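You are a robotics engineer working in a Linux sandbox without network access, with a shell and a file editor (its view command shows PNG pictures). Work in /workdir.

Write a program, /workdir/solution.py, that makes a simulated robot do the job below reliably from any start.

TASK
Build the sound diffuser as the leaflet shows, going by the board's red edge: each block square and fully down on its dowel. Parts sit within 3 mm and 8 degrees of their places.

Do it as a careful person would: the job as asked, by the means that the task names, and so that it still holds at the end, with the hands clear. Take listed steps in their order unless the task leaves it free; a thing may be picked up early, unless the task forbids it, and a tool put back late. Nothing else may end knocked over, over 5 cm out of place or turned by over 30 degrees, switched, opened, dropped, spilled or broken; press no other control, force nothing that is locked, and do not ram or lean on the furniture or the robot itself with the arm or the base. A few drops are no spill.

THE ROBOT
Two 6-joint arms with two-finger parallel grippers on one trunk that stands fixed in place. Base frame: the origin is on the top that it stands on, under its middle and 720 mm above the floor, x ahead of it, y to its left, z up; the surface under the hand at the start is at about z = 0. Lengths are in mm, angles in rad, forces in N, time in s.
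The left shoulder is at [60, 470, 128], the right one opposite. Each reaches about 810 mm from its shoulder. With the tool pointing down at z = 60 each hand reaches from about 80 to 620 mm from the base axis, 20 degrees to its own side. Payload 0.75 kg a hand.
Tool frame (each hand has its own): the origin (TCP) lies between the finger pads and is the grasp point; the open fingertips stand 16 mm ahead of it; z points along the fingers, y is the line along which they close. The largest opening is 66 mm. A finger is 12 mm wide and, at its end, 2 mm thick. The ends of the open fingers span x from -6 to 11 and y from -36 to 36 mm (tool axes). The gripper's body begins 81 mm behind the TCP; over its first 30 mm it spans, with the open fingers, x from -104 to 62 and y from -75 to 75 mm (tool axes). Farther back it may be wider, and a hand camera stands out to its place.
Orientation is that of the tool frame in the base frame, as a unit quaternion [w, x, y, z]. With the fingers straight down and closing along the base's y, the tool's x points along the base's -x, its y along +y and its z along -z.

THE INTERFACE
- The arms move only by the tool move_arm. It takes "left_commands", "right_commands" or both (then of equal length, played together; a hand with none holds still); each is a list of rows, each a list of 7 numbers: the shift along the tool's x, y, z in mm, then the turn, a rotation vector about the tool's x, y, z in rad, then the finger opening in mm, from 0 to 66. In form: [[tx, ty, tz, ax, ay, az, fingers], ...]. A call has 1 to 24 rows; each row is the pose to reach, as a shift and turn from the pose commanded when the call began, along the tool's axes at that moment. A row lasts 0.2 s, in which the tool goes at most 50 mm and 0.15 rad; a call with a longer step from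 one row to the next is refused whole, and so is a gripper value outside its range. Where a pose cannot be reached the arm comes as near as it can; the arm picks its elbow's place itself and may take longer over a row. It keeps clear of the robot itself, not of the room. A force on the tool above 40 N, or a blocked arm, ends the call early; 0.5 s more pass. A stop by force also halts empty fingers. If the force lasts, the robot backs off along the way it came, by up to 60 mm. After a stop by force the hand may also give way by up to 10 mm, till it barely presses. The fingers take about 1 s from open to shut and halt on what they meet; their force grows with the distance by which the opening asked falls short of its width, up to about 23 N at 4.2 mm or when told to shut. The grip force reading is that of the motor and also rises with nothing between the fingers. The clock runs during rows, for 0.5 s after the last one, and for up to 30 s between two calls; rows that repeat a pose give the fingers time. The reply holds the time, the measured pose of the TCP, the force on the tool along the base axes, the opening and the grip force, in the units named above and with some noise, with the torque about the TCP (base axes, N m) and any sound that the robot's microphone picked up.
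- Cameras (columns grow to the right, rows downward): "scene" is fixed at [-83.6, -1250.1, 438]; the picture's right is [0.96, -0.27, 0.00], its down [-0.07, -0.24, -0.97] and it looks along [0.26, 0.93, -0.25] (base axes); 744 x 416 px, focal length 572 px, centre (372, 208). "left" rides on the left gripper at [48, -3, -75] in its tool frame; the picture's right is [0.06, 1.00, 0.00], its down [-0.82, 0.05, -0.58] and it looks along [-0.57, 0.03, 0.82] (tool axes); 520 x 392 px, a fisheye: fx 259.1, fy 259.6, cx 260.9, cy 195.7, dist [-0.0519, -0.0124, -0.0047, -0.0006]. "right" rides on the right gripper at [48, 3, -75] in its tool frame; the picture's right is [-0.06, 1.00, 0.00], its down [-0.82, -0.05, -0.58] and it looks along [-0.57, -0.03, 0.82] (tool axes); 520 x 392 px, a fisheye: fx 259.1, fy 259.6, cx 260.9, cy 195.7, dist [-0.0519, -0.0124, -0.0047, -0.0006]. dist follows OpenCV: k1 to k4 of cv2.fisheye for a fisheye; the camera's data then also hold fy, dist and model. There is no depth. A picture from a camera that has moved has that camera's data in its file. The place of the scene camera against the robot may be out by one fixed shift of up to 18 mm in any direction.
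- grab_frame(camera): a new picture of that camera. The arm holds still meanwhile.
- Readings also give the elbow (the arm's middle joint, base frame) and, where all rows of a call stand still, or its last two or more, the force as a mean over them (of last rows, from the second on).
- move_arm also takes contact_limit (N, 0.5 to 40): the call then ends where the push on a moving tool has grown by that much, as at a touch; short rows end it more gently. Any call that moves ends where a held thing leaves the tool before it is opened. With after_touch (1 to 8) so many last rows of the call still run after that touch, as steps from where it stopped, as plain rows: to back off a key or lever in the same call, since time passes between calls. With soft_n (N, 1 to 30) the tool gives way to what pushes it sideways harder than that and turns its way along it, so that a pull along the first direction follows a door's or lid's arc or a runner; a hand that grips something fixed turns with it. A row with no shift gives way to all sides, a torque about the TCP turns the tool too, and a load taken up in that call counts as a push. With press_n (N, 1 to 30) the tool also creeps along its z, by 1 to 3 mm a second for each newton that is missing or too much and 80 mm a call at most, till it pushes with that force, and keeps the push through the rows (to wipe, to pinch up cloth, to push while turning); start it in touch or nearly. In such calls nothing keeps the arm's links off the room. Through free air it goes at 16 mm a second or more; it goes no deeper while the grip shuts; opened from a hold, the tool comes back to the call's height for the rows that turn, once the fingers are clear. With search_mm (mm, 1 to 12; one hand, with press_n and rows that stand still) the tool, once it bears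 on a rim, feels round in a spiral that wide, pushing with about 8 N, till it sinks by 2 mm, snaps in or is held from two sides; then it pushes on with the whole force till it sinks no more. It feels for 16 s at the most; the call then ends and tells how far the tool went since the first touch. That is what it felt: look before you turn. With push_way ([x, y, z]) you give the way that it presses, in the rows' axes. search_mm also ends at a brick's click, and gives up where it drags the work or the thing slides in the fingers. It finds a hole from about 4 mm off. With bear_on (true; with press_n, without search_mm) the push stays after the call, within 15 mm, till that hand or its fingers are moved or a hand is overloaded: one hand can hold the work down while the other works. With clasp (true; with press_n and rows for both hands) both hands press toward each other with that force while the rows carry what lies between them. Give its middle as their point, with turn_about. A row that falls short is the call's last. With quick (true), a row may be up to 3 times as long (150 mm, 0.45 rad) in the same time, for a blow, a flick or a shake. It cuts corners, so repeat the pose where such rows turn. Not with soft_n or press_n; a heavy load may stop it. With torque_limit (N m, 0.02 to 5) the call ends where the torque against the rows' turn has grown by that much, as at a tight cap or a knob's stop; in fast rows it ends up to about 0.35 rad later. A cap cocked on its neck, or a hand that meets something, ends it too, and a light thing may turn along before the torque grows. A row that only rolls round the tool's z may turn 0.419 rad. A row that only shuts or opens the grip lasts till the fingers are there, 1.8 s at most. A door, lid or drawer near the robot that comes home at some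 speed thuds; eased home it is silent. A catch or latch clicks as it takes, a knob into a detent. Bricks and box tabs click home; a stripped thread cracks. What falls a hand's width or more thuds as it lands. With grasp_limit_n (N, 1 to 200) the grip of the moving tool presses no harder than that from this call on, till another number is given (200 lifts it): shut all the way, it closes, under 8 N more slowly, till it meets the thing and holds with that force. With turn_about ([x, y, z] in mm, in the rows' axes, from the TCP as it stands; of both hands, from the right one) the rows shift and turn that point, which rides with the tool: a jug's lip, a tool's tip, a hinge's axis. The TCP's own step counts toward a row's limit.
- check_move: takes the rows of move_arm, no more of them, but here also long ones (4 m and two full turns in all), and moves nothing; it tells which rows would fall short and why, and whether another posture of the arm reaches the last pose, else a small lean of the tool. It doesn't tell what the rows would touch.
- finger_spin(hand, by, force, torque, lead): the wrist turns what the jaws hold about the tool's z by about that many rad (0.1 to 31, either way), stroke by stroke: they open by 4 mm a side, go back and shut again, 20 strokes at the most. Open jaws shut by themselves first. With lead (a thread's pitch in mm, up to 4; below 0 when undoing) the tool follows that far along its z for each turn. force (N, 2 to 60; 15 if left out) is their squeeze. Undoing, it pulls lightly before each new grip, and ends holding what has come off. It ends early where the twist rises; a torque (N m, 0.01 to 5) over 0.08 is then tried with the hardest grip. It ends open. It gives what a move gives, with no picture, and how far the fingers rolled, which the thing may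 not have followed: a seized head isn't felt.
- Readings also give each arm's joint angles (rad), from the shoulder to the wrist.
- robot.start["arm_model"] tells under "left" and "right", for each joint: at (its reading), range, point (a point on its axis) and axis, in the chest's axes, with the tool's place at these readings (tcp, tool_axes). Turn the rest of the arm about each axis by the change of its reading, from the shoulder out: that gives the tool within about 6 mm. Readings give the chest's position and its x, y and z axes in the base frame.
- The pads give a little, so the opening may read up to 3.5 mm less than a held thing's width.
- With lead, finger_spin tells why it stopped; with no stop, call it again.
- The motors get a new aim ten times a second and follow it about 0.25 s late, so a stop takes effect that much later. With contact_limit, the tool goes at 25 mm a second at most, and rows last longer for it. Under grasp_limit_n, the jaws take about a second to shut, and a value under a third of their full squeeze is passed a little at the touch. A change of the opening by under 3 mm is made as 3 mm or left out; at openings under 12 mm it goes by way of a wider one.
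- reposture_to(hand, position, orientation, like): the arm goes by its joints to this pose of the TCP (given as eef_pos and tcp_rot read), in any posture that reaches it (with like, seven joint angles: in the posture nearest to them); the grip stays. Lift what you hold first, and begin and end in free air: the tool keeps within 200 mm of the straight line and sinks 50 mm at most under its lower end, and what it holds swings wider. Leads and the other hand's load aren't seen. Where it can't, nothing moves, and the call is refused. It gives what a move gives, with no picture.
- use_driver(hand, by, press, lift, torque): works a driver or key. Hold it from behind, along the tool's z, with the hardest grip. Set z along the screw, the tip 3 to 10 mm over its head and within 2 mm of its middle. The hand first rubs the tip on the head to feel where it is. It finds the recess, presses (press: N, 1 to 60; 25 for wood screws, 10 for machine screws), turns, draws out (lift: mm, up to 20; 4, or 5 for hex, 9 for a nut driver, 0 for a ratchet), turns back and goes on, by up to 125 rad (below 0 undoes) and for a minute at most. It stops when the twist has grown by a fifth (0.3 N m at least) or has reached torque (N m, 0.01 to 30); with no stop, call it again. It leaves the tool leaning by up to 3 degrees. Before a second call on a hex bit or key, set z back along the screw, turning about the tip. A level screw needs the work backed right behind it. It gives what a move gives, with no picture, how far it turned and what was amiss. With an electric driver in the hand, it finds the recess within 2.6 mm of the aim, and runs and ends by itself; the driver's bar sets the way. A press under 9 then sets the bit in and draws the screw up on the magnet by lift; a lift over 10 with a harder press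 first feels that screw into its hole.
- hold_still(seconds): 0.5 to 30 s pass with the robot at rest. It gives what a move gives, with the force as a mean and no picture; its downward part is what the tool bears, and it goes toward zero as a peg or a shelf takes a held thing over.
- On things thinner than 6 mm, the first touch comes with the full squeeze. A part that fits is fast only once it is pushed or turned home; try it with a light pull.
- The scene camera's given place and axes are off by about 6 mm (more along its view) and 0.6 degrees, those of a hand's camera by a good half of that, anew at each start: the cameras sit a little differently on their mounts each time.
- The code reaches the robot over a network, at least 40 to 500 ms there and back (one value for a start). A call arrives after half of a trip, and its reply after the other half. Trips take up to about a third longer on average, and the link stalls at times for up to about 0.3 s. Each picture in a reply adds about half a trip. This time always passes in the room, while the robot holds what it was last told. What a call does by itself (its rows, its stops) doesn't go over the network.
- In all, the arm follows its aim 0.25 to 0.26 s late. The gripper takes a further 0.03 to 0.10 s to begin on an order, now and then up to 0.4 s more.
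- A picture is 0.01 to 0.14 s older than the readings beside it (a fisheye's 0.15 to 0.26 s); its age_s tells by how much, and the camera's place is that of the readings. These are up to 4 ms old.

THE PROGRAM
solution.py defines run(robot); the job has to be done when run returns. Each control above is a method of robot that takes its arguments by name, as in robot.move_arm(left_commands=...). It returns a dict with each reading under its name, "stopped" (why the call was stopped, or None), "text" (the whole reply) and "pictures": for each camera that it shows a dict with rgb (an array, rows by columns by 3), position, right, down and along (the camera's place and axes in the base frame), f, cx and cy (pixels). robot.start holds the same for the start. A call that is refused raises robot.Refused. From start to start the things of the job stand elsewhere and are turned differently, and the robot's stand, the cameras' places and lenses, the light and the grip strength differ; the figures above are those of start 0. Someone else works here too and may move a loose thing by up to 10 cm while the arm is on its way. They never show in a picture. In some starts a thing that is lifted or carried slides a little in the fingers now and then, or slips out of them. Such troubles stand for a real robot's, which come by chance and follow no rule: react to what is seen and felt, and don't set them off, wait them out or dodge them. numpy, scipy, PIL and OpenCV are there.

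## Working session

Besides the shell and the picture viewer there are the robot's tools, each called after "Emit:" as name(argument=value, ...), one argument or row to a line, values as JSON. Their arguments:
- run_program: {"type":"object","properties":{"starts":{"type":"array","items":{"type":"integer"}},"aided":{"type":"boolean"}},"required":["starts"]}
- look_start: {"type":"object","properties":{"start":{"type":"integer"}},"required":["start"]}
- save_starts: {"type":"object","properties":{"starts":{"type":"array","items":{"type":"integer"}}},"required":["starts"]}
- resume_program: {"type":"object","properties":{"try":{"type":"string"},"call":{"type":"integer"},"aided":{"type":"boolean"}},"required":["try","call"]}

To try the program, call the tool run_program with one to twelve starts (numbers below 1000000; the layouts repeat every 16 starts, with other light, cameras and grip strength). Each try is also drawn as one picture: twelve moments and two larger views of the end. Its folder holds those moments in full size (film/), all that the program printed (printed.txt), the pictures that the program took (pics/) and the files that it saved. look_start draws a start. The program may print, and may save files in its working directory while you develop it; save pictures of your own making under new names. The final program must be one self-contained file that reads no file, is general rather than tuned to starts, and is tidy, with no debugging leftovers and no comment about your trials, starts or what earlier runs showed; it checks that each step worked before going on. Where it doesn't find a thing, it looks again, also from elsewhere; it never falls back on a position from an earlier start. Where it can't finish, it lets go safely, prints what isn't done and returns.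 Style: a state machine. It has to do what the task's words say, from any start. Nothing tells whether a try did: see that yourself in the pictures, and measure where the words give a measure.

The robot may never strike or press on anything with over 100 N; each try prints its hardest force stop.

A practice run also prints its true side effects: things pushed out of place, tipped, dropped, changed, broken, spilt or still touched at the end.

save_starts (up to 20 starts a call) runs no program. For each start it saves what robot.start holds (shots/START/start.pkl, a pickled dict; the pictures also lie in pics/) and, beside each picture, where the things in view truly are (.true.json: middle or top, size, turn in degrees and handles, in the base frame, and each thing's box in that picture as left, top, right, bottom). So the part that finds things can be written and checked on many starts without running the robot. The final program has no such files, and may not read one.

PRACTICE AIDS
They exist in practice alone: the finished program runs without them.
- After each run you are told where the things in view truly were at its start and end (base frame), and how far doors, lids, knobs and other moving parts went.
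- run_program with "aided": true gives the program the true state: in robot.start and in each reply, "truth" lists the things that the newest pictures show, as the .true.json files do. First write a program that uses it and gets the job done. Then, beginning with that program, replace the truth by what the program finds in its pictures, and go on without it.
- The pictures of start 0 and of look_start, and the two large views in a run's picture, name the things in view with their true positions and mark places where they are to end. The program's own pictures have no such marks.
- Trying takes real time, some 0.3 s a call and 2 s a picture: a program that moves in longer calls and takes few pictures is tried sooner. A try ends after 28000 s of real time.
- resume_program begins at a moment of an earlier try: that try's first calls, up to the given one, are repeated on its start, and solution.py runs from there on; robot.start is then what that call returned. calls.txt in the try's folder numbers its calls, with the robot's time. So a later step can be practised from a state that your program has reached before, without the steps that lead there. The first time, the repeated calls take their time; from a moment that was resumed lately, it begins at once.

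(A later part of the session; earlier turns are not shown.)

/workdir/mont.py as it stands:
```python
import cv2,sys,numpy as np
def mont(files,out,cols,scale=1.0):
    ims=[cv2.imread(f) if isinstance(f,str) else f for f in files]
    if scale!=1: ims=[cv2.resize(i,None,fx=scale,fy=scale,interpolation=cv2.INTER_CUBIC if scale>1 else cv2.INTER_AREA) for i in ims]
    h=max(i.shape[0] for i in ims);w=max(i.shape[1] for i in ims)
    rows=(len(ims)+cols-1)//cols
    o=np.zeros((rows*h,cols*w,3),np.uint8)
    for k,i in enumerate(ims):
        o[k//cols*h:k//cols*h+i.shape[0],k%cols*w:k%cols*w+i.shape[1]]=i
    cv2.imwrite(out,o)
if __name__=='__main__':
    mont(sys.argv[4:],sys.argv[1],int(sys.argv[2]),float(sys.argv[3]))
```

View /workdir/v/a.png

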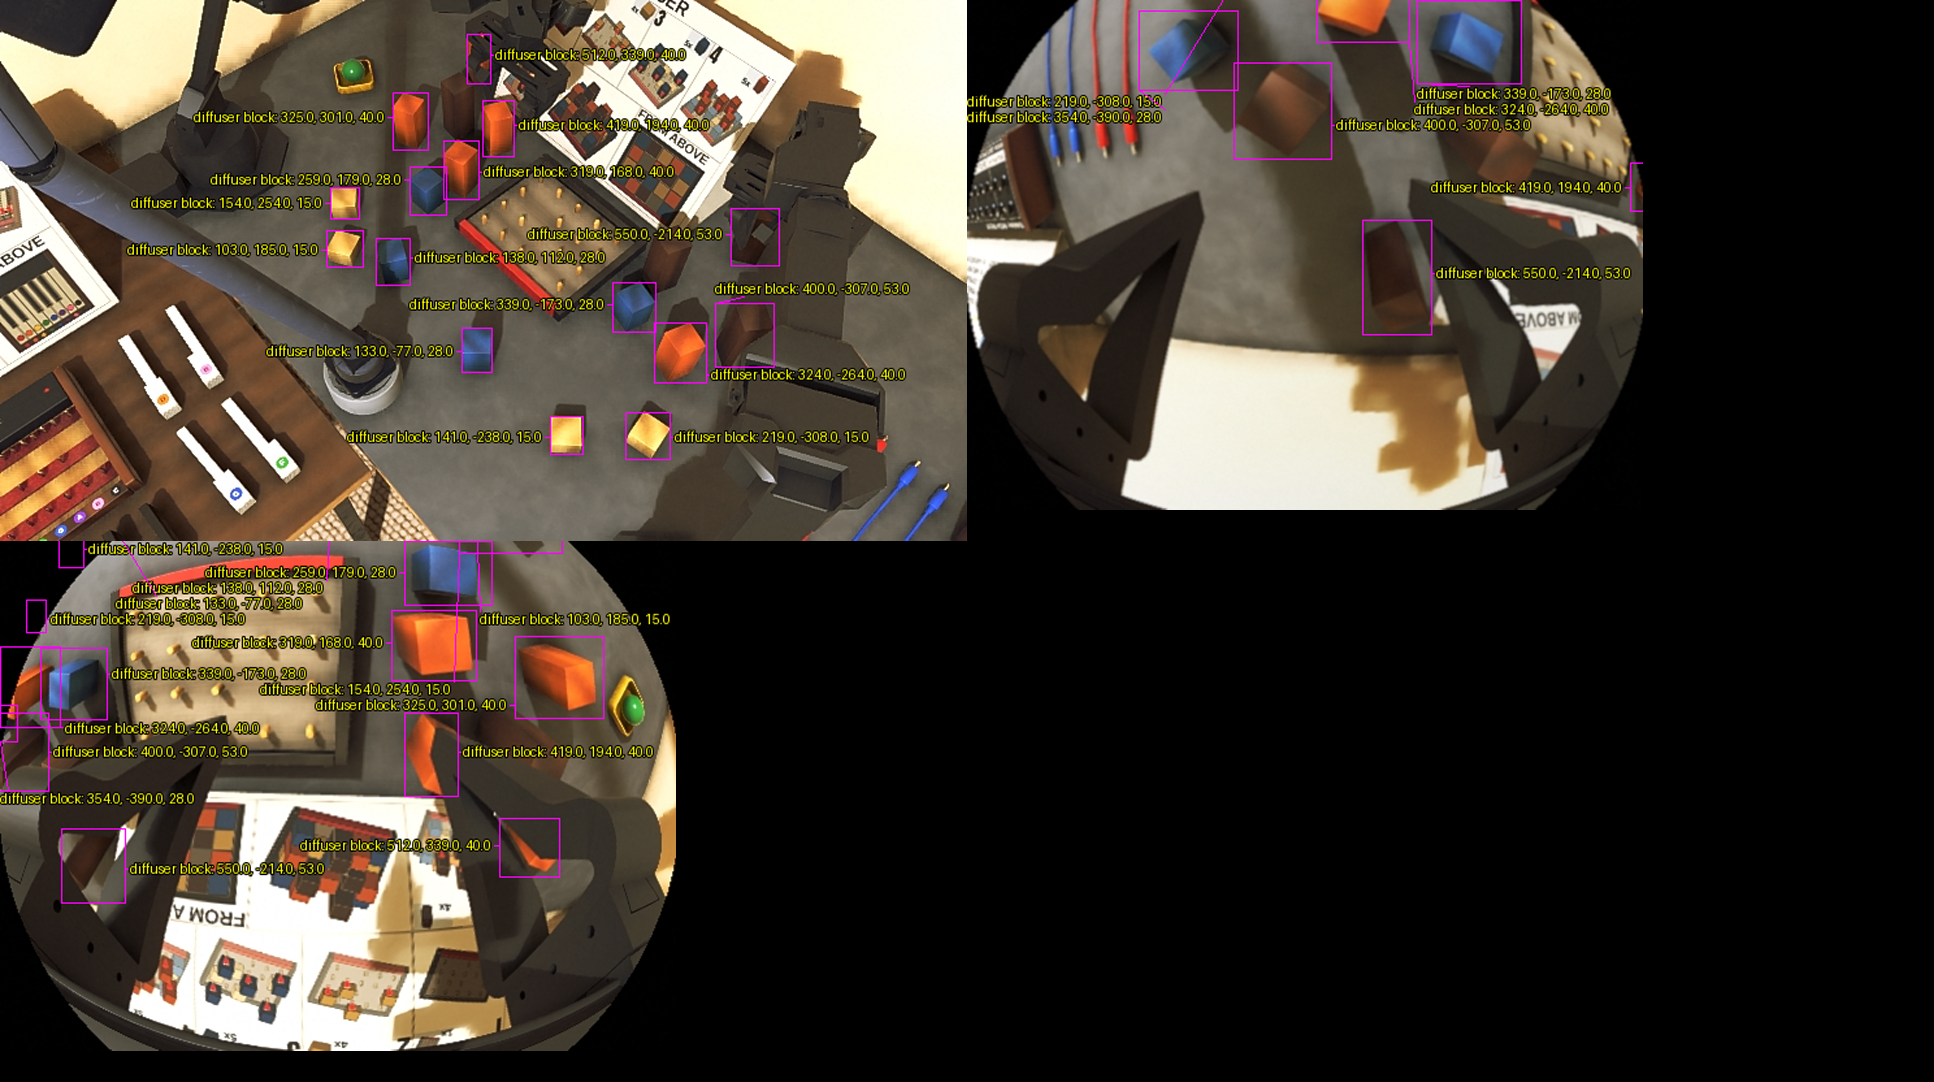

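```bash
cd /workdir && cat > solution.py <<'E'
import numpy as np, pickle, time
from scipy.spatial.transform import Rotation as Rot
DOWN=np.diag([-1.,1,-1])
def q2R(q): return Rot.from_quat([q[1],q[2],q[3],q[0]]).as_matrix()
def Rz(a): return Rot.from_euler('z',a,degrees=True).as_matrix()
def Ry(a): return Rot.from_euler('y',a,degrees=True).as_matrix()
def run(robot):
    log=[]
    st=robot.start
    print([k for k in st], [a for a in dir(robot) if not a.startswith('_')])
    cmd={h:[np.array(st[h+'_eef_pos']),q2R(st[h+'_tcp_rot'])] for h in('left','right')}
    def go(h,p,R,g=66,step=30,hold=0,**k):
        p0,R0=cmd[h]; p=np.array(p,float)
        d=R0.T@(p-p0); w=Rot.from_matrix(R0.T@R).as_rotvec()
        n=int(max(1,np.ceil(max(np.linalg.norm(d)/step,np.linalg.norm(w)/0.12))))
        rows=[list(map(float,list(d*i/n)+list(w*i/n)+[g])) for i in range(1,n+1)]
        rows+= [rows[-1]]*hold
        t=time.time()
        r=robot.move_arm(**{h+'_commands':rows},**k)
        cmd[h]=[p,R]
        print('go',h,p,'err',np.round(np.array(r[h+'_eef_pos'])-p,1),np.round(np.degrees(Rot.from_matrix(q2R(r[h+'_tcp_rot'])@R.T).as_rotvec()),2),r['stopped'],r[h+'_contact_force'],r['t'],list(r['pictures']),round(time.time()-t,2))
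        log.append(('go',h,p,R,r))
        return r
    def pic(c):
        t=time.time()
        r=robot.grab_frame(camera=c); log.append(('pic',c,None,None,r)); print('pic',round(time.time()-t,2)); return r
    r=go('right',[280,-300,280],DOWN); print(r['text'])
    r=pic('right'); print(r['text'])
    r=robot.check_move(left_commands=[[0,0,100,0,0,0,66],[-900,0,100,0,0,0,66]]); print(r)
    for p,R in [([350,50,250],Ry(20)@DOWN),([300,50,250],Ry(35)@DOWN),([330,50,150],DOWN),([330,0,100],DOWN),([330,0,100],Rz(-45)@DOWN),([330,0,150],Rz(-90)@DOWN),([330,0,200],Rz(45)@DOWN),([400,0,230],Ry(-30)@DOWN),([400,-60,160],Ry(-20)@DOWN),([300,250,280],Ry(30)@DOWN),([200,250,250],Ry(30)@DOWN),([400,300,250],Ry(20)@DOWN)]:
        go('left',p,R); pic('left')
    for p,R in [([300,-250,280],Ry(30)@DOWN),([200,-200,250],Ry(30)@DOWN),([400,-300,250],Ry(20)@DOWN),([350,0,200],Ry(10)@DOWN),([350,0,100],DOWN)]:
        go('right',p,R); pic('right')
    for d in [[1,0,0]]*6+[[-1,0,0]]*8+[[0,1,0]]*6+[[0,-1,0]]*8+[[0,0,1]]*6+[[0,0,-1]]*8:
        go('right',cmd['right'][0]+np.array(d)*1.5,DOWN)
    r=robot.hold_still(seconds=2); print(r['text'])
    pic('scene')
    pickle.dump((st,log),open('log.pkl','wb'))
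E
```

```text
(no output)
```

Emit:
run_program(
  starts=[3],
  aided=true,
)

```text
start 3: the program ran to its end; ended at 73 s after 81 calls; force stops 0; side effects: none; picture: runs/003_start3/film.png
truly, at the start (base frame, mm): diffuser block middle [103.0, 185.0, 15.0], turned 120.0 degrees; diffuser block middle [141.0, -238.0, 15.0], turned -135.0 degrees; diffuser block middle [219.0, -308.0, 15.0], turned -79.0 degrees; diffuser block middle [154.0, 254.0, 15.0], turned -39.0 degrees; diffuser block middle [339.0, -173.0, 28.0], turned -104.0 degrees; diffuser block middle [259.0, 179.0, 28.0], turned -177.0 degrees; diffuser block middle [138.0, 112.0, 28.0], turned 63.0 degrees; diffuser block middle [133.0, -77.0, 28.0], turned 136.0 degrees; diffuser block middle [354.0, -390.0, 28.0], turned -146.0 degrees; diffuser block middle [319.0, 168.0, 40.0], turned -167.0 degrees; diffuser block middle [325.0, 301.0, 40.0], turned -67.0 degrees; diffuser block middle [512.0, 339.0, 40.0], turned -114.0 degrees; diffuser block middle [324.0, -264.0, 40.0], turned -108.0 degrees; diffuser block middle [419.0, 194.0, 40.0], turned -112.0 degrees; diffuser block middle [400.0, -307.0, 53.0], turned -126.0 degrees; diffuser block middle [550.0, -214.0, 53.0], turned -58.0 degrees
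truly, at the end (base frame, mm): diffuser block middle [103.0, 185.0, 15.0], turned 120.0 degrees; diffuser block middle [141.0, -238.0, 15.0], turned -135.0 degrees; diffuser block middle [219.0, -308.0, 15.0], turned -79.0 degrees; diffuser block middle [154.0, 254.0, 15.0], turned -39.0 degrees; diffuser block middle [339.0, -173.0, 28.0], turned -104.0 degrees; diffuser block middle [259.0, 179.0, 28.0], turned -177.0 degrees; diffuser block middle [138.0, 112.0, 28.0], turned 63.0 degrees; diffuser block middle [133.0, -77.0, 28.0], turned 136.0 degrees; diffuser block middle [354.0, -390.0, 28.0], turned -146.0 degrees; diffuser block middle [319.0, 168.0, 40.0], turned -167.0 degrees; diffuser block middle [325.0, 301.0, 40.0], turned -67.0 degrees; diffuser block middle [512.0, 339.0, 40.0], turned -114.0 degrees; diffuser block middle [324.0, -264.0, 40.0], turned -108.0 degrees; diffuser block middle [419.0, 194.0, 40.0], turned -112.0 degrees; diffuser block middle [400.0, -307.0, 53.0], turned -126.0 degrees; diffuser block middle [550.0, -214.0, 53.0], turned -58.0 degrees

go right [347.   -1.5 100. ] err [  5.2 -50.4  -0.5] [-1.15  1.95  0.  ] None [5.8, 9.3, 0.7] 58.3 [] 0.97
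go right [347.  -3. 100.] err [  5.2 -49.9  -0.9] [-1.15  1.95  0.  ] None [6.0, 8.7, 0.8] 59.1 [] 0.51
go right [347.   -3.  101.5] err [  5.3 -49.8  -1.5] [-1.15  1.95  0.  ] None [4.7, 7.5, -0.6] 59.9 [] 0.55
go right [347.  -3. 103.] err [  4.6 -51.1  -2.5] [-1.26  1.95  0.  ] None [2.8, 5.6, -2.6] 60.7 [] 0.42
go right [347.   -3.  104.5] err [  4.2 -51.7  -3.3] [-1.37  2.06  0.  ] None [2.5, 3.1, -3.0] 61.5 [] 0.41
go right [347.  -3. 106.] err [  3.5 -52.7  -4.1] [-1.72  2.29  0.  ] None [0.1, 1.7, -2.6] 62.3 [] 0.63
go right [347.   -3.  107.5] err [  3.4 -52.9  -3.8] [-1.72  2.29  0.  ] None [-0.5, -0.6, -3.7] 63.1 [] 0.54
go right [347.  -3. 109.] err [  3.8 -52.6  -4.1] [-1.72  2.29  0.  ] None [-1.0, -0.6, -3.6] 63.8 [] 0.77
go right [347.   -3.  107.5] err [  4.3 -52.1  -1.3] [-1.49  2.18  0.  ] None [1.5, 2.3, -1.7] 64.6 [] 0.47
go right [347.  -3. 106.] err [  4.9 -51.2   0.3] [-1.26  1.95  0.  ] None [4.6, 5.7, -1.1] 65.4 [] 0.49
go right [347.   -3.  104.5] err [  5.3 -50.7   1.8] [-1.15  1.95  0.  ] None [4.8, 6.6, -0.1] 66.2 [] 0.49
go right [347.  -3. 103.] err [  5.4 -50.7   1.7] [-1.03  1.83  0.  ] None [4.7, 8.0, 0.5] 67.0 [] 0.46
go right [347.   -3.  101.5] err [  5.6 -50.5   2.3] [-0.92  1.83  0.  ] None [5.4, 7.8, 2.0] 67.8 [] 0.53
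go right [347.  -3. 100.] err [  5.9 -50.4   3. ] [-0.8   1.72  0.  ] None [4.7, 7.3, 1.3] 68.5 [] 0.44
go right [347.   -3.   98.5] err [  5.6 -50.5   3.6] [-0.8   1.72 -0.11] None [5.3, 7.5, 1.0] 69.3 [] 0.97
go right [347.  -3.  97.] err [  5.8 -50.7   4. ] [-0.8   1.6  -0.11] None [4.5, 7.5, 1.3] 70.1 [] 0.41
t: 72.7
left_eef_pos: [393.0, 320.6, 249.7]
left_tcp_rot: [-0.104, 0.003, 0.995, -0.003]
left_contact_force: [-1.1, 0.7, 0.4]
left_mean force: [-1.16, 0.21, -0.28]
left_ft_torque: [0.02, -0.01, 0.06]
left_grip_width: 66.0
left_finger_force: 0.1
left_joint angles: [0.377, 0.152, 0.0, 1.319, 0.086, 1.862, 0.387]
left_elbow: [157.0, 432.0, 415.8]
right_eef_pos: [352.7, -54.0, 100.9]
right_tcp_rot: [-0.015, 0.001, 1.0, -0.007]
right_contact_force: [3.6, 6.1, 1.5]
right_mean force: [4.25, 6.29, 1.16]
right_ft_torque: [-0.03, 0.03, -0.08]
right_grip_width: 66.0
right_finger_force: 0.0
right_joint angles: [0.951, 0.595, 0.0, 1.119, 0.016, 1.456, 0.949]
right_elbow: [185.9, -293.0, 342.9]
chest position: [-0.2, 0.1, 128.0]
chest axes: [[1.0, 0.0, 0.0], [0.0, 1.0, 0.0], [0.0, 0.0, 1.0]]
pic 0.74
```

```bash
cd /workdir; ls runs/003_start3 runs/003_start3/*/; head -c 14000 runs/003_start3/printed.txt; head -20 runs/003_start3/calls.txt | cut -c1-300
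```

```text
runs/003_start3:
calls.txt
film
film.png
log.pkl
pics
printed.txt
solution.py

runs/003_start3/film/:
00_0s.png
01_6s.png
02_19s.png
03_25s.png
04_30s.png
05_35s.png
06_46s.png
07_52s.png
08_58s.png
09_63s.png
10_73s.png
11_73s.png

runs/003_start3/pics/:
000_left.json
000_left.png
000_right.json
000_right.png
000_scene.json
000_scene.png
002_right.json
002_right.png
005_left.json
005_left.png
007_left.json
007_left.png
010_left.json
010_left.png
012_left.json
012_left.png
014_left.json
014_left.png
017_left.json
017_left.png
019_left.json
019_left.png
022_left.json
022_left.png
024_left.json
024_left.png
026_left.json
026_left.png
029_left.json
029_left.png
031_left.json
031_left.png
033_right.json
033_right.png
036_right.json
036_right.png
038_right.json
038_right.png
041_right.json
041_right.png
043_right.json
043_right.png
093_scene.json
093_scene.png
['stopped', 'text', 't', 'left_eef_pos', 'left_tcp_rot', 'left_contact_force', 'left_ft_torque', 'left_grip_width', 'left_finger_force', 'left_joint angles', 'left_elbow', 'right_eef_pos', 'right_tcp_rot', 'right_contact_force', 'right_ft_torque', 'right_grip_width', 'right_finger_force', 'right_joint angles', 'right_elbow', 'chest position', 'chest axes', 'truth', 'pictures', 'arm_model'] ['Refused', 'start']
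go right [ 280. -300.  280.] err [ 1.7 -0.3  0.8] [ 0.34 -0.34  0.  ] None [5.0, 1.6, 2.4] 1.6 [] 0.81
t: 1.6
left_eef_pos: [341.9, 86.0, 213.3]
left_tcp_rot: [-0.006, 0.004, 1.0, 0.006]
left_contact_force: [3.2, -4.0, 2.3]
left_ft_torque: [0.1, 0.04, 0.03]
left_grip_width: 66.0
left_finger_force: 0.1
left_joint angles: [0.937, 0.443, 0.0, 0.995, 0.003, 1.721, 0.93]
left_elbow: [168.1, 323.0, 373.0]
right_eef_pos: [281.7, -300.3, 280.8]
right_tcp_rot: [0.003, 0.0, 1.0, 0.003]
right_contact_force: [5.0, 1.6, 2.4]
right_ft_torque: [-0.01, -0.05, 0.05]
right_grip_width: 66.0
right_finger_force: 0.1
right_joint angles: [0.653, -0.255, 0.0, 1.669, 0.002, 1.723, 0.653]
right_elbow: [46.0, -481.2, 433.1]
right joints allow a turn about the tool's z of: [2.269, -3.665]
chest position: [-0.2, 0.1, 128.0]
chest axes: [[1.0, 0.0, 0.0], [0.0, 1.0, 0.0], [0.0, 0.0, 1.0]]
pic 0.92
taken
{'stopped': None, 'text': 'left hand would fall short: row 2 (row 2: the arm is stretched; short by 756.0 mm and 0.0 rad; no clear posture reaches the last pose from here)', 'left hand would fall short': 'row 2 (row 2: the arm is stretched; short by 756.0 mm and 0.0 rad; no clear posture reaches the last pose from here)', 'truth': [{'name': 'diffuser block', 'centre': [103.0, 185.0, 15.0], 'size': [38.0, 38.0, 30.0], 'yaw': 120.0, 'tilt': 0, 'foot_top_z': [0.0, 30.0]}, {'name': 'diffuser block', 'centre': [141.0, -238.0, 15.0], 'size': [38.0, 38.0, 30.0], 'yaw': -135.0, 'tilt': 0, 'foot_top_z': [0.0, 30.0]}, {'name': 'diffuser block', 'centre': [219.0, -308.0, 15.0], 'size': [38.0, 38.0, 30.0], 'yaw': -79.0, 'tilt': 0, 'foot_top_z': [0.0, 30.0]}, {'name': 'diffuser block', 'centre': [154.0, 254.0, 15.0], 'size': [38.0, 38.0, 30.0], 'yaw': -39.0, 'tilt': 0, 'foot_top_z': [0.0, 30.0]}, {'name': 'diffuser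 block', 'centre': [339.0, -173.0, 28.0], 'size': [38.0, 38.0, 55.0], 'yaw': -104.0, 'tilt': 0, 'foot_top_z': [0.0, 55.0]}, {'name': 'diffuser block', 'centre': [259.0, 179.0, 28.0], 'size': [38.0, 38.0, 55.0], 'yaw': -177.0, 'tilt': 0, 'foot_top_z': [0.0, 55.0]}, {'name': 'diffuser block', 'centre': [138.0, 112.0, 28.0], 'size': [38.0, 38.0, 55.0], 'yaw': 63.0, 'tilt': 0, 'foot_top_z': [0.0, 55.0]}, {'name': 'diffuser block', 'centre': [133.0, -77.0, 28.0], 'size': [38.0, 38.0, 55.0], 'yaw': 136.0, 'tilt': 0, 'foot_top_z': [0.0, 55.0]}, {'name': 'diffuser block', 'centre': [354.0, -390.0, 28.0], 'size': [38.0, 38.0, 55.0], 'yaw': -146.0, 'tilt': 0, 'foot_top_z': [0.0, 55.0]}, {'name': 'diffuser block', 'centre': [319.0, 168.0, 40.0], 'size': [38.0, 38.0, 80.0], 'yaw': -167.0, 'tilt': 0, 'foot_top_z': [0.0, 80.0]}, {'name': 'diffuser block', 'centre': [325.0, 301.0, 40.0], 'size': [38.0, 38.0, 80.0], 'yaw': -67.0, 'tilt': 0, 'foot_top_z': [0.0, 80.0]}, {'name': 'diffuser block', 'centre': [512.0, 339.0, 40.0], 'size': [38.0, 38.0, 80.0], 'yaw': -114.0, 'tilt': 0, 'foot_top_z': [0.0, 80.0]}, {'name': 'diffuser block', 'centre': [324.0, -264.0, 40.0], 'size': [38.0, 38.0, 80.0], 'yaw': -108.0, 'tilt': 0, 'foot_top_z': [0.0, 80.0]}, {'name': 'diffuser block', 'centre': [419.0, 194.0, 40.0], 'size': [38.0, 38.0, 80.0], 'yaw': -112.0, 'tilt': 0, 'foot_top_z': [0.0, 80.0]}, {'name': 'diffuser block', 'centre': [400.0, -307.0, 53.0], 'size': [38.0, 38.0, 105.0], 'yaw': -126.0, 'tilt': 0, 'foot_top_z': [0.0, 105.0]}, {'name': 'diffuser block', 'centre': [550.0, -214.0, 53.0], 'size': [38.0, 38.0, 105.0], 'yaw': -58.0, 'tilt': 0, 'foot_top_z': [0.0, 105.0]}], 'pictures': {}}
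go left [350.  50. 250.] err [ -5.   12.2 -13.6] [-0.06 -7.83 -0.34] None [-3.9, 5.1, -2.4] 2.8 [] 0.7
pic 0.69
go left [300.  50. 250.] err [ -3.   11.7 -28. ] [ 0.77 -6.98 -0.6 ] None [8.1, -10.5, 3.6] 4.1 [] 0.61
pic 0.69
go left [330.  50. 150.] err [ 10.7  13.3 -22.3] [ 0.92 -6.65 -0.34] None [5.1, -7.1, 0.9] 6.0 [] 0.97
pic 0.9
go left [330.   0. 100.] err [ 16.4  17.8 -14.4] [ 0.23 -7.22 -0.23] None [-3.8, 8.4, -1.5] 7.3 [] 0.65
pic 0.65
go left [330.   0. 100.] err [ 17.8  16.  -13.9] [ 0.08 -7.61  0.46] None [1.4, -0.8, 1.5] 9.4 [] 0.9
pic 0.71
go left [330.   0. 150.] err [ 10.9  18.7 -28.4] [ 1.62 -6.65  0.41] None [1.9, -4.1, -1.3] 11.5 [] 1.09
pic 0.89
go left [330.   0. 200.] err [  4.1  16.1 -23.4] [ 1.15 -6.97 -0.5 ] None [-2.1, 3.5, -3.9] 16.2 [] 2.7
pic 0.75
go left [400.   0. 230.] err [ -0.1  13.5 -16.8] [ 0.66 -6.62  0.65] None [5.2, -10.9, 2.3] 18.5 [] 1.14
pic 1.21
go left [400. -60. 160.] err [ 2.  19.2 -3.2] [ 0.82 -8.24 -0.67] None [-4.0, 6.2, -0.5] 20.0 [] 0.89
pic 0.93
go left [300. 250. 280.] err [ -6.8  19.  -16.5] [-0.19 -8.21  0.17] None [5.3, -4.0, 2.2] 23.2 [] 1.6
pic 0.73
go left [200. 250. 250.] err [ -1.6  22.  -29.5] [-0.25 -8.44 -0.05] None [4.1, -3.3, 0.8] 24.7 [] 0.74
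pic 1.01
go left [400. 300. 250.] err [-9.9 20.  -1.3] [-0.4  -7.83 -0.28] None [-5.9, 0.4, -3.7] 26.8 [] 1.07
pic 0.7
go right [ 300. -250.  280.] err [-2.6 -0.8  0. ] [-0.13 -0.82  0.39] None [-6.2, -3.3, -3.6] 28.6 [] 0.87
pic 0.97
go right [ 200. -200.  250.] err [ 3.5  1.8 -2.2] [-0.47 -0.57  0.01] None [4.2, 4.3, 0.7] 30.1 [] 0.64
pic 0.92
go right [ 400. -300.  250.] err [-0.4  0.9  1.8] [-0.13  0.04 -0.09] None [-3.5, -0.7, -2.1] 32.6 [] 1.09
pic 0.7
go right [350.   0. 200.] err [ 10.8 -53.9   7.9] [-0.45  1.48  0.15] None [-2.6, -3.0, 0.3] 35.3 [] 1.42
pic 0.85
go right [350.   0. 100.] err [  9.6 -53.   -1.2] [-0.92  2.06 -0.11] None [6.7, 8.0, -0.5] 36.9 [] 0.89
pic 0.7
go right [351.5   0.  100. ] err [  7.9 -53.8  -1.4] [-1.03  1.95 -0.11] None [2.7, 3.3, -1.0] 37.8 [] 0.47
go right [353.   0. 100.] err [  6.2 -54.1  -0.2] [-1.15  2.06  0.  ] None [-2.3, -3.1, -2.2] 38.6 [] 0.46
go right [354.5   0.  100. ] err [  5.1 -53.2   1.8] [-1.15  1.95  0.  ] None [-2.9, -3.8, -1.9] 39.4 [] 0.46
go right [356.   0. 100.] err [  4.  -52.5   3.3] [-0.92  1.95  0.  ] None [-5.0, -5.6, -1.6] 40.2 [] 0.43
go right [357.5   0.  100. ] err [  3.4 -51.9   5.3] [-0.69  1.72  0.  ] None [-5.5, -6.8, -2.7] 41.0 [] 0.4
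go right [359.   0. 100.] err [  3.5 -51.8   7.7] [-0.46  1.6   0.  ] None [-5.6, -7.2, -1.2] 41.7 [] 0.59
go right [357.5   0.  100. ] err [  5.6 -52.2   7.5] [-0.46  1.6   0.  ] None [-1.6, -1.6, 0.0] 42.5 [] 0.43
go right [356.   0. 100.] err [  7.5 -51.8   7.1] [-0.23  1.49  0.  ] None [3.1, 3.7, 1.5] 43.3 [] 0.39
go right [354.5   0.  100. ] err [  8.2 -52.6   4.9] [-0.57  1.6   0.  ] None [4.6, 5.7, 1.1] 44.1 [] 0.44
go right [353.   0. 100.] err [  9.5 -53.    4. ] [-0.69  1.72  0.  ] None [4.6, 5.0, 1.3] 44.9 [] 0.44
go right [351.5   0.  100. ] err [ 10.  -54.1   1.7] [-0.92  1.83 -0.11] None [4.0, 4.8, 0.2] 45.7 [] 0.43
go right [350.   0. 100.] err [  9.7 -52.7   1.6] [-0.92  1.95 -0.11] None [6.4, 8.2, 1.9] 46.5 [] 0.35
go right [348.5   0.  100. ] err [ 10.  -53.8  -0.4] [-1.15  2.06 -0.11] None [6.1, 8.7, 0.8] 47.3 [] 0.58
go right [347.   0. 100.] err [ 10.  -53.3   0. ] [-1.15  2.06 -0.11] None [7.5, 8.6, -0.4] 48.1 [] 0.43
go right [347.    1.5 100. ] err [  9.7 -54.6   0.1] [-1.15  1.95 -0.11] None [5.8, 6.7, 0.7] 48.9 [] 0.36
go right [347.   3. 100.] err [  8.4 -56.2   0.4] [-1.15  1.95 -0.11] None [-1.9, -4.0, -2.3] 49.6 [] 0.42
go right [347.    4.5 100. ] err [  8.5 -56.3   2.9] [-1.03  1.83 -0.11] None [-3.9, -6.1, -2.3] 50.4 [] 0.41
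go right [347.   6. 100.] err [  8.2 -56.5   5.1] [-0.8   1.72 -0.11] None [-3.8, -7.8, -1.5] 51.2 [] 0.42
go right [347.    7.5 100. ] err [  8.2 -56.3   7.8] [-0.57  1.49 -0.11] None [-4.5, -8.0, -1.7] 52.0 [] 0.54
go right [347.   9. 100.] err [  8.2 -56.3   7.7] [-0.46  1.49 -0.11] None [-5.6, -8.1, -1.5] 52.8 [] 0.72
go right [347.    7.5 100. ] err [  7.9 -54.    8.3] [-0.46  1.49 -0.11] None [-0.7, -2.2, 0.0] 53.6 [] 0.56
go right [347.   6. 100.] err [  8.2 -52.1   8.3] [-0.34  1.38 -0.11] None [0.9, 2.2, 2.5] 54.4 [] 0.45
go right [347.    4.5 100. ] err [  7.7 -51.7   4.9] [-0.57  1.6  -0.11] None [3.9, 6.7, 1.8] 55.1 [] 0.57
go right [347.   3. 100.] err [  7.2 -50.9   4.1] [-0.8   1.72 -0.11] None [5.6, 6.9, 1.6] 55.9 [] 0.4
go right [347.    1.5 100. ] err [  5.8 -51.3  -0.4] [-1.15  1.95 -0.11] None [6.1, 9.4, -0.1] 56.7 [] 0.4
go right [347.   0. 100.] err [  5.7 -50.   -0.3] [-1.15  1.95 -0.11] None [6.6, 9.5, 0.2] 57.5 [] 0.59
go right [347.   -1.5 100. ] err [  5.2 -50.4  -0.5] [-1.15  1.95  0.  ] None [5.8, 9.3, 0.7] 58.3 [] 0.97
go right [347.  -3. 100.] err [  5.2 -49.9  -0.9] [-1.15  1.95  0.  ] None [6.0, 8.7, 0.8] 59.1 [] 0.51
go right [347.   -3.  101.5] err [  5.3 -49.8  -1.5] [-1.15  1.95  0.  ] None [4.7, 7.5, -0.6] 59.9 [] 0.55
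go right [347.  -3. 103.] err [  4.6 -51.1  -2.5] [-1.26  1.95  0.  ] None [2.8, 5.6, -2.6] 60.7 [] 0.42
go right [347.   -3.  104.5] err [  4.2 -51.7  -3.3] [-1.37  2.06  0.  ] None [2.5, 3.1, -3.0] 61.5 [] 0.41
go right [347.  -3. 106.] err [  3.5 -52.7  -4.1] [-1.72  2.29  0.  ] None [0.1, 1.7, -2.6] 62.3 [] 0.63
go right [347.   -3.  107.5] err [  3.4 -52.9  -3.8] [-1.72  2.29  0.  ] None [-0.5, -0.6, -3.7] 63.1 [] 0.54
go right [347.  -3. 109.] err [  3.8 -52.6  -4.1] [-1.72  2.29  0.  ] None [-1.0, -0.6, -3.6] 63.8 [] 0.77
go right [347.   -3.  107.5] err [  4.3 -52.1  -1.3] [-1.49  2.18  0.  ] None [1.5, 2.3, -1.7] 64.6 [] 0.47
go right [347.  -3. 106.] err [  4.9 -51.2   0.3] [-1.26  1.95  0.  ] None [4.6, 5.7, -1.1] 65.4 [] 0.49
go right [347.   -3.  104.5] err [  5.3 -50.7   1.8] [-1.15  1.95  0.  ] None [4.8, 6.6, -0.1] 66.2 [] 0.49
go right [347.  -3. 103.] err [  5.4 -50.7   1.7] [-1.03  1.83  0.  ] None [4.7, 8.0, 0.5] 67.0 [] 0.46
go right [347.   -3.  101.5] err [  5.6 -50.5   2.3] [-0.92  1.83  0.  ] None [5.4, 7.8, 2.0] 67.8 [] 0.53
go right [347.  -3. 100.] err [  5.9 -50.4   3. ] [-0.8   1.72  0.  ] None [4.7, 7.3, 1.3] 68.5 [] 0.44
go right [347.   -3.   98.5] err [  5.6 -50.5   3.6] [-0.8   1.72 -0.11] None [5.3, 7.5, 1.0] 69.3 [] 0.97
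go right [347.  -3.  97.] err [  5.8 -50.7   4. ] [-0.8   1.6  -0.11] None [4.5, 7.5, 1.3] 70.1 [] 0.41
t: 72.7
left_eef_pos: [393.0, 320.6, 249.7]
left_tcp_rot: [-0.104, 0.003, 0.995, -0.003]
left_contact_force: [-1.1, 0.7, 0.4]
left_mean force: [-1.16, 0.21, -0.28]
left_ft_torque: [0.02, -0.01, 0.06]
left_grip_width: 66.0
left_finger_force: 0.1
left_joint angles: [0.377, 0.152, 0.0, 1.319, 0.086, 1.862, 0.387]
left_elbow: [157.0, 432.0, 415.8]
right_eef_pos: [352.7, -54.0, 100.9]
right_tcp_rot: [-0.015, 0.001, 1.0, -0.007]
right_contact_force: [3.6, 6.1, 1.5]
right_mean force: [4.25, 6.29, 1.16]
right_ft_torque: [-0.03, 0.03, -0.08]
right_grip_width: 66.0
right_finger_force: 0.0
right_joint angles: [0.951, 0.595, 0.0, 1.119, 0.016, 1.456, 0.949]
right_elbow: [185.9, -293.0, 342.9]
chest position: [-0.2, 0.1, 128.0]
chest axes: [[1.0, 0.0, 0.0], [0.0, 1.0, 0.0], [0.0, 0.0, 1.0]]
pic 0.74
1 1.6 s move_arm
2 1.7 s grab_frame
3 1.8 s check_move
4 2.8 s move_arm
5 2.8 s grab_frame
6 4.1 s move_arm
7 4.1 s grab_frame
8 6.0 s move_arm
9 6.0 s grab_frame
10 7.3 s move_arm
11 7.3 s grab_frame
12 9.4 s move_arm
13 9.5 s grab_frame
14 11.5 s move_arm
15 11.6 s grab_frame
16 16.2 s move_arm
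17 16.3 s grab_frame
18 18.5 s move_arm
19 18.6 s grab_frame
20 20.0 s move_arm
```

View /workdir/runs/003_start3/film.png

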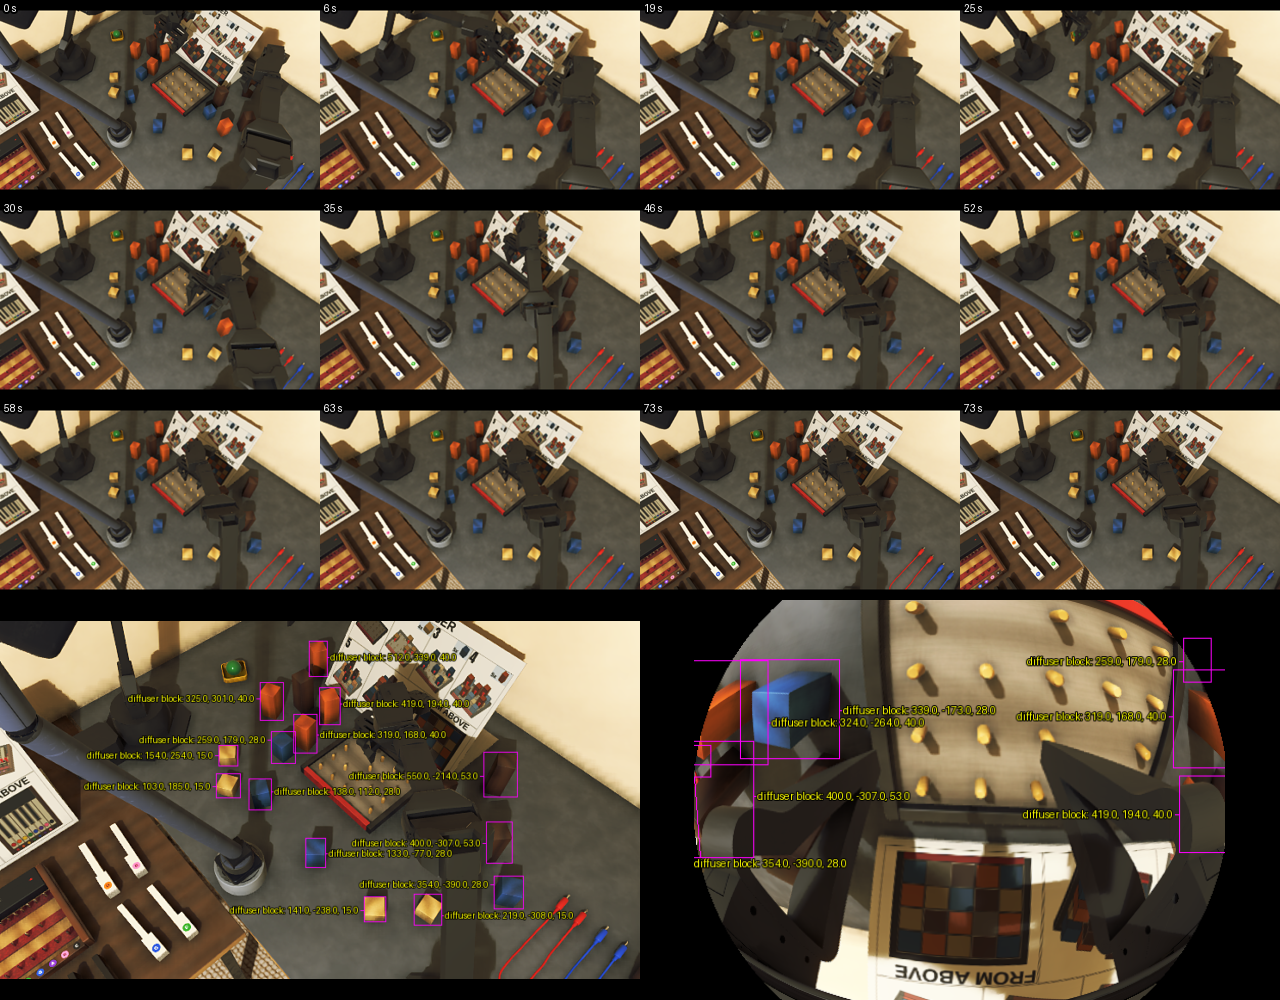

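```bash
cd /workdir && python3 mont.py v/a.png 4 0.95 runs/003_start3/pics/0{05,07,10,12,14,17,19,22,24,26,29,31}_left.png runs/003_start3/pics/0{33,36,38,41}_right.png; python3 -c "
import pickle
st,log=pickle.load(open('runs/003_start3/log.pkl','rb'))
r=log[1][4]
print({k:(v if k not in('pictures','truth') else '') for k,v in r.items()}, r['truth'][:2], {k:v for k,v in r['pictures']['right'].items() if k!='rgb'})
print(log[2][4]['text'])
print([k for k in log[2][4]])
for l in log:
    if l[0]=='go':
        x=[s for s in l[4]['text'].split('\n') if 'short' in s or 'reach' in s or 'sound' in s]
        if x: print(l[1],l[2],x)
"
```

```text
{'stopped': None, 'text': 'taken', 'taken': '', 'truth': '', 'pictures': ''} [{'name': 'diffuser block', 'centre': [103.0, 185.0, 15.0], 'size': [38.0, 38.0, 30.0], 'yaw': 120.0, 'tilt': 0, 'foot_top_z': [0.0, 30.0]}, {'name': 'diffuser block', 'centre': [141.0, -238.0, 15.0], 'size': [38.0, 38.0, 30.0], 'yaw': -135.0, 'tilt': 0, 'foot_top_z': [0.0, 30.0]}] {'position': array([ 233.2, -297.6,  355.6]), 'right': array([0.0605, 0.9981, 0.0024]), 'down': array([ 0.8145, -0.0508,  0.5779]), 'along': array([ 0.577 , -0.0331, -0.8161]), 'f': 259.1, 'cx': 260.9, 'cy': 195.7, 'fy': 259.6, 'dist': array([-0.0519, -0.0124, -0.0047, -0.0006]), 'model': 'fisheye', 'age_s': 0.172}
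t: 2.8
left_eef_pos: [345.0, 62.2, 236.4]
left_tcp_rot: [-0.106, 0.003, 0.994, 0.0]
left_contact_force: [-3.9, 5.1, -2.4]
left_ft_torque: [-0.21, -0.15, 0.0]
left_grip_width: 66.0
left_finger_force: 0.1
left_joint angles: [0.894, 0.789, 0.0, 0.316, 0.201, 2.162, 0.988]
left_elbow: [220.0, 271.0, 297.2]
left hand out of reach, approached as far as the arm can: row 2 (row 2: joint 5 at its end (1 is at the shoulder); short by 3.0 mm and 0.017 rad)
right_eef_pos: [281.2, -300.6, 280.7]
right_tcp_rot: [0.002, 0.001, 1.0, 0.002]
right_contact_force: [4.0, 2.1, 3.7]
right_ft_torque: [0.03, -0.04, 0.1]
right_grip_width: 66.0
right_finger_force: 0.0
right_joint angles: [0.654, -0.257, 0.0, 1.67, 0.002, 1.724, 0.654]
right_elbow: [45.1, -481.0, 432.8]
left joints allow a turn about the tool's z of: [4.014, -1.92]
chest position: [-0.2, 0.1, 128.0]
chest axes: [[1.0, 0.0, 0.0], [0.0, 1.0, 0.0], [0.0, 0.0, 1.0]]
['stopped', 'text', 't', 'left_eef_pos', 'left_tcp_rot', 'left_contact_force', 'left_ft_torque', 'left_grip_width', 'left_finger_force', 'left_joint angles', 'left_elbow', 'left hand out of reach, approached as far as the arm can', 'right_eef_pos', 'right_tcp_rot', 'right_contact_force', 'right_ft_torque', 'right_grip_width', 'right_finger_force', 'right_joint angles', 'right_elbow', "left joints allow a turn about the tool's z of", 'chest position', 'chest axes', 'truth', 'pictures']
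left [350.  50. 250.] ['left hand out of reach, approached as far as the arm can: row 2 (row 2: joint 5 at its end (1 is at the shoulder); short by 3.0 mm and 0.017 rad)']
left [400. -60. 160.] ['left hand out of reach, approached as far as the arm can: row 4 (row 4: the arm is stretched; short by 8.0 mm and 0.017 rad)']
right [350.   0. 200.] ['right hand out of reach, approached as far as the arm can: row 10 (row 10: joint 5 at its end (1 is at the shoulder); short by 26.0 mm and 0.017 rad)']
```

View /workdir/v/a.png

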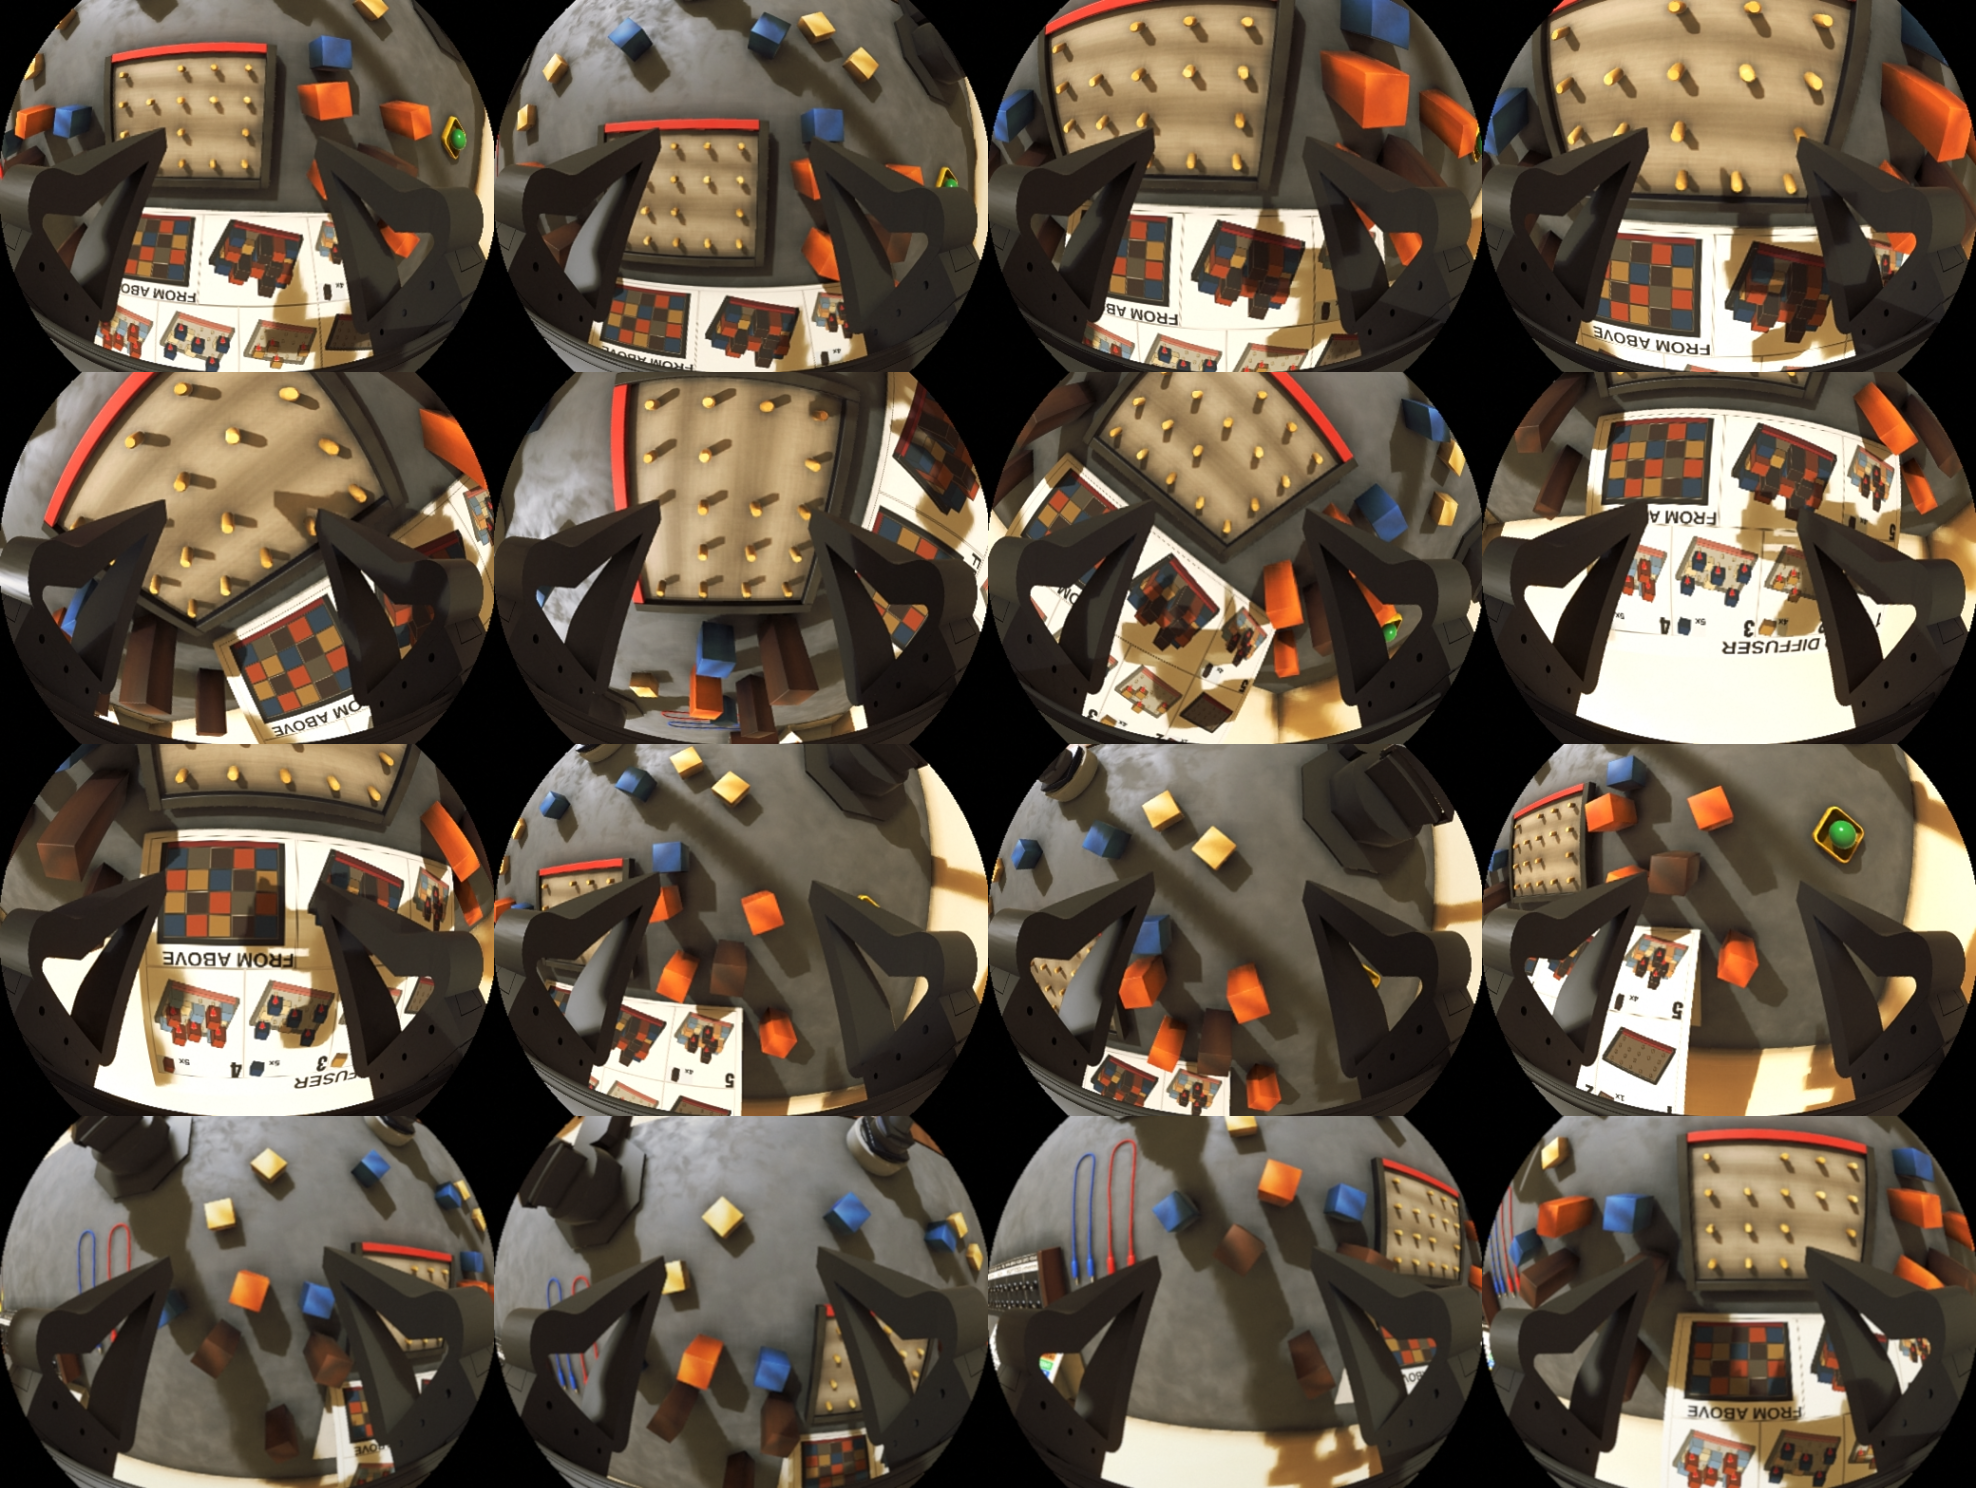

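```bash
cd /workdir && python3 mont.py v/a.png 2 1.9 runs/003_start3/pics/0{14,17,24}_left.png runs/003_start3/pics/043_right.png; pip list 2>/dev/null | head -40; which gcc g++ cc
```

```text
which: no gcc in (/usr/local/sbin:/usr/local/bin:/usr/sbin:/usr/bin:/sbin:/bin)
which: no g++ in (/usr/local/sbin:/usr/local/bin:/usr/sbin:/usr/bin:/sbin:/bin)
which: no cc in (/usr/local/sbin:/usr/local/bin:/usr/sbin:/usr/bin:/sbin:/bin)
```

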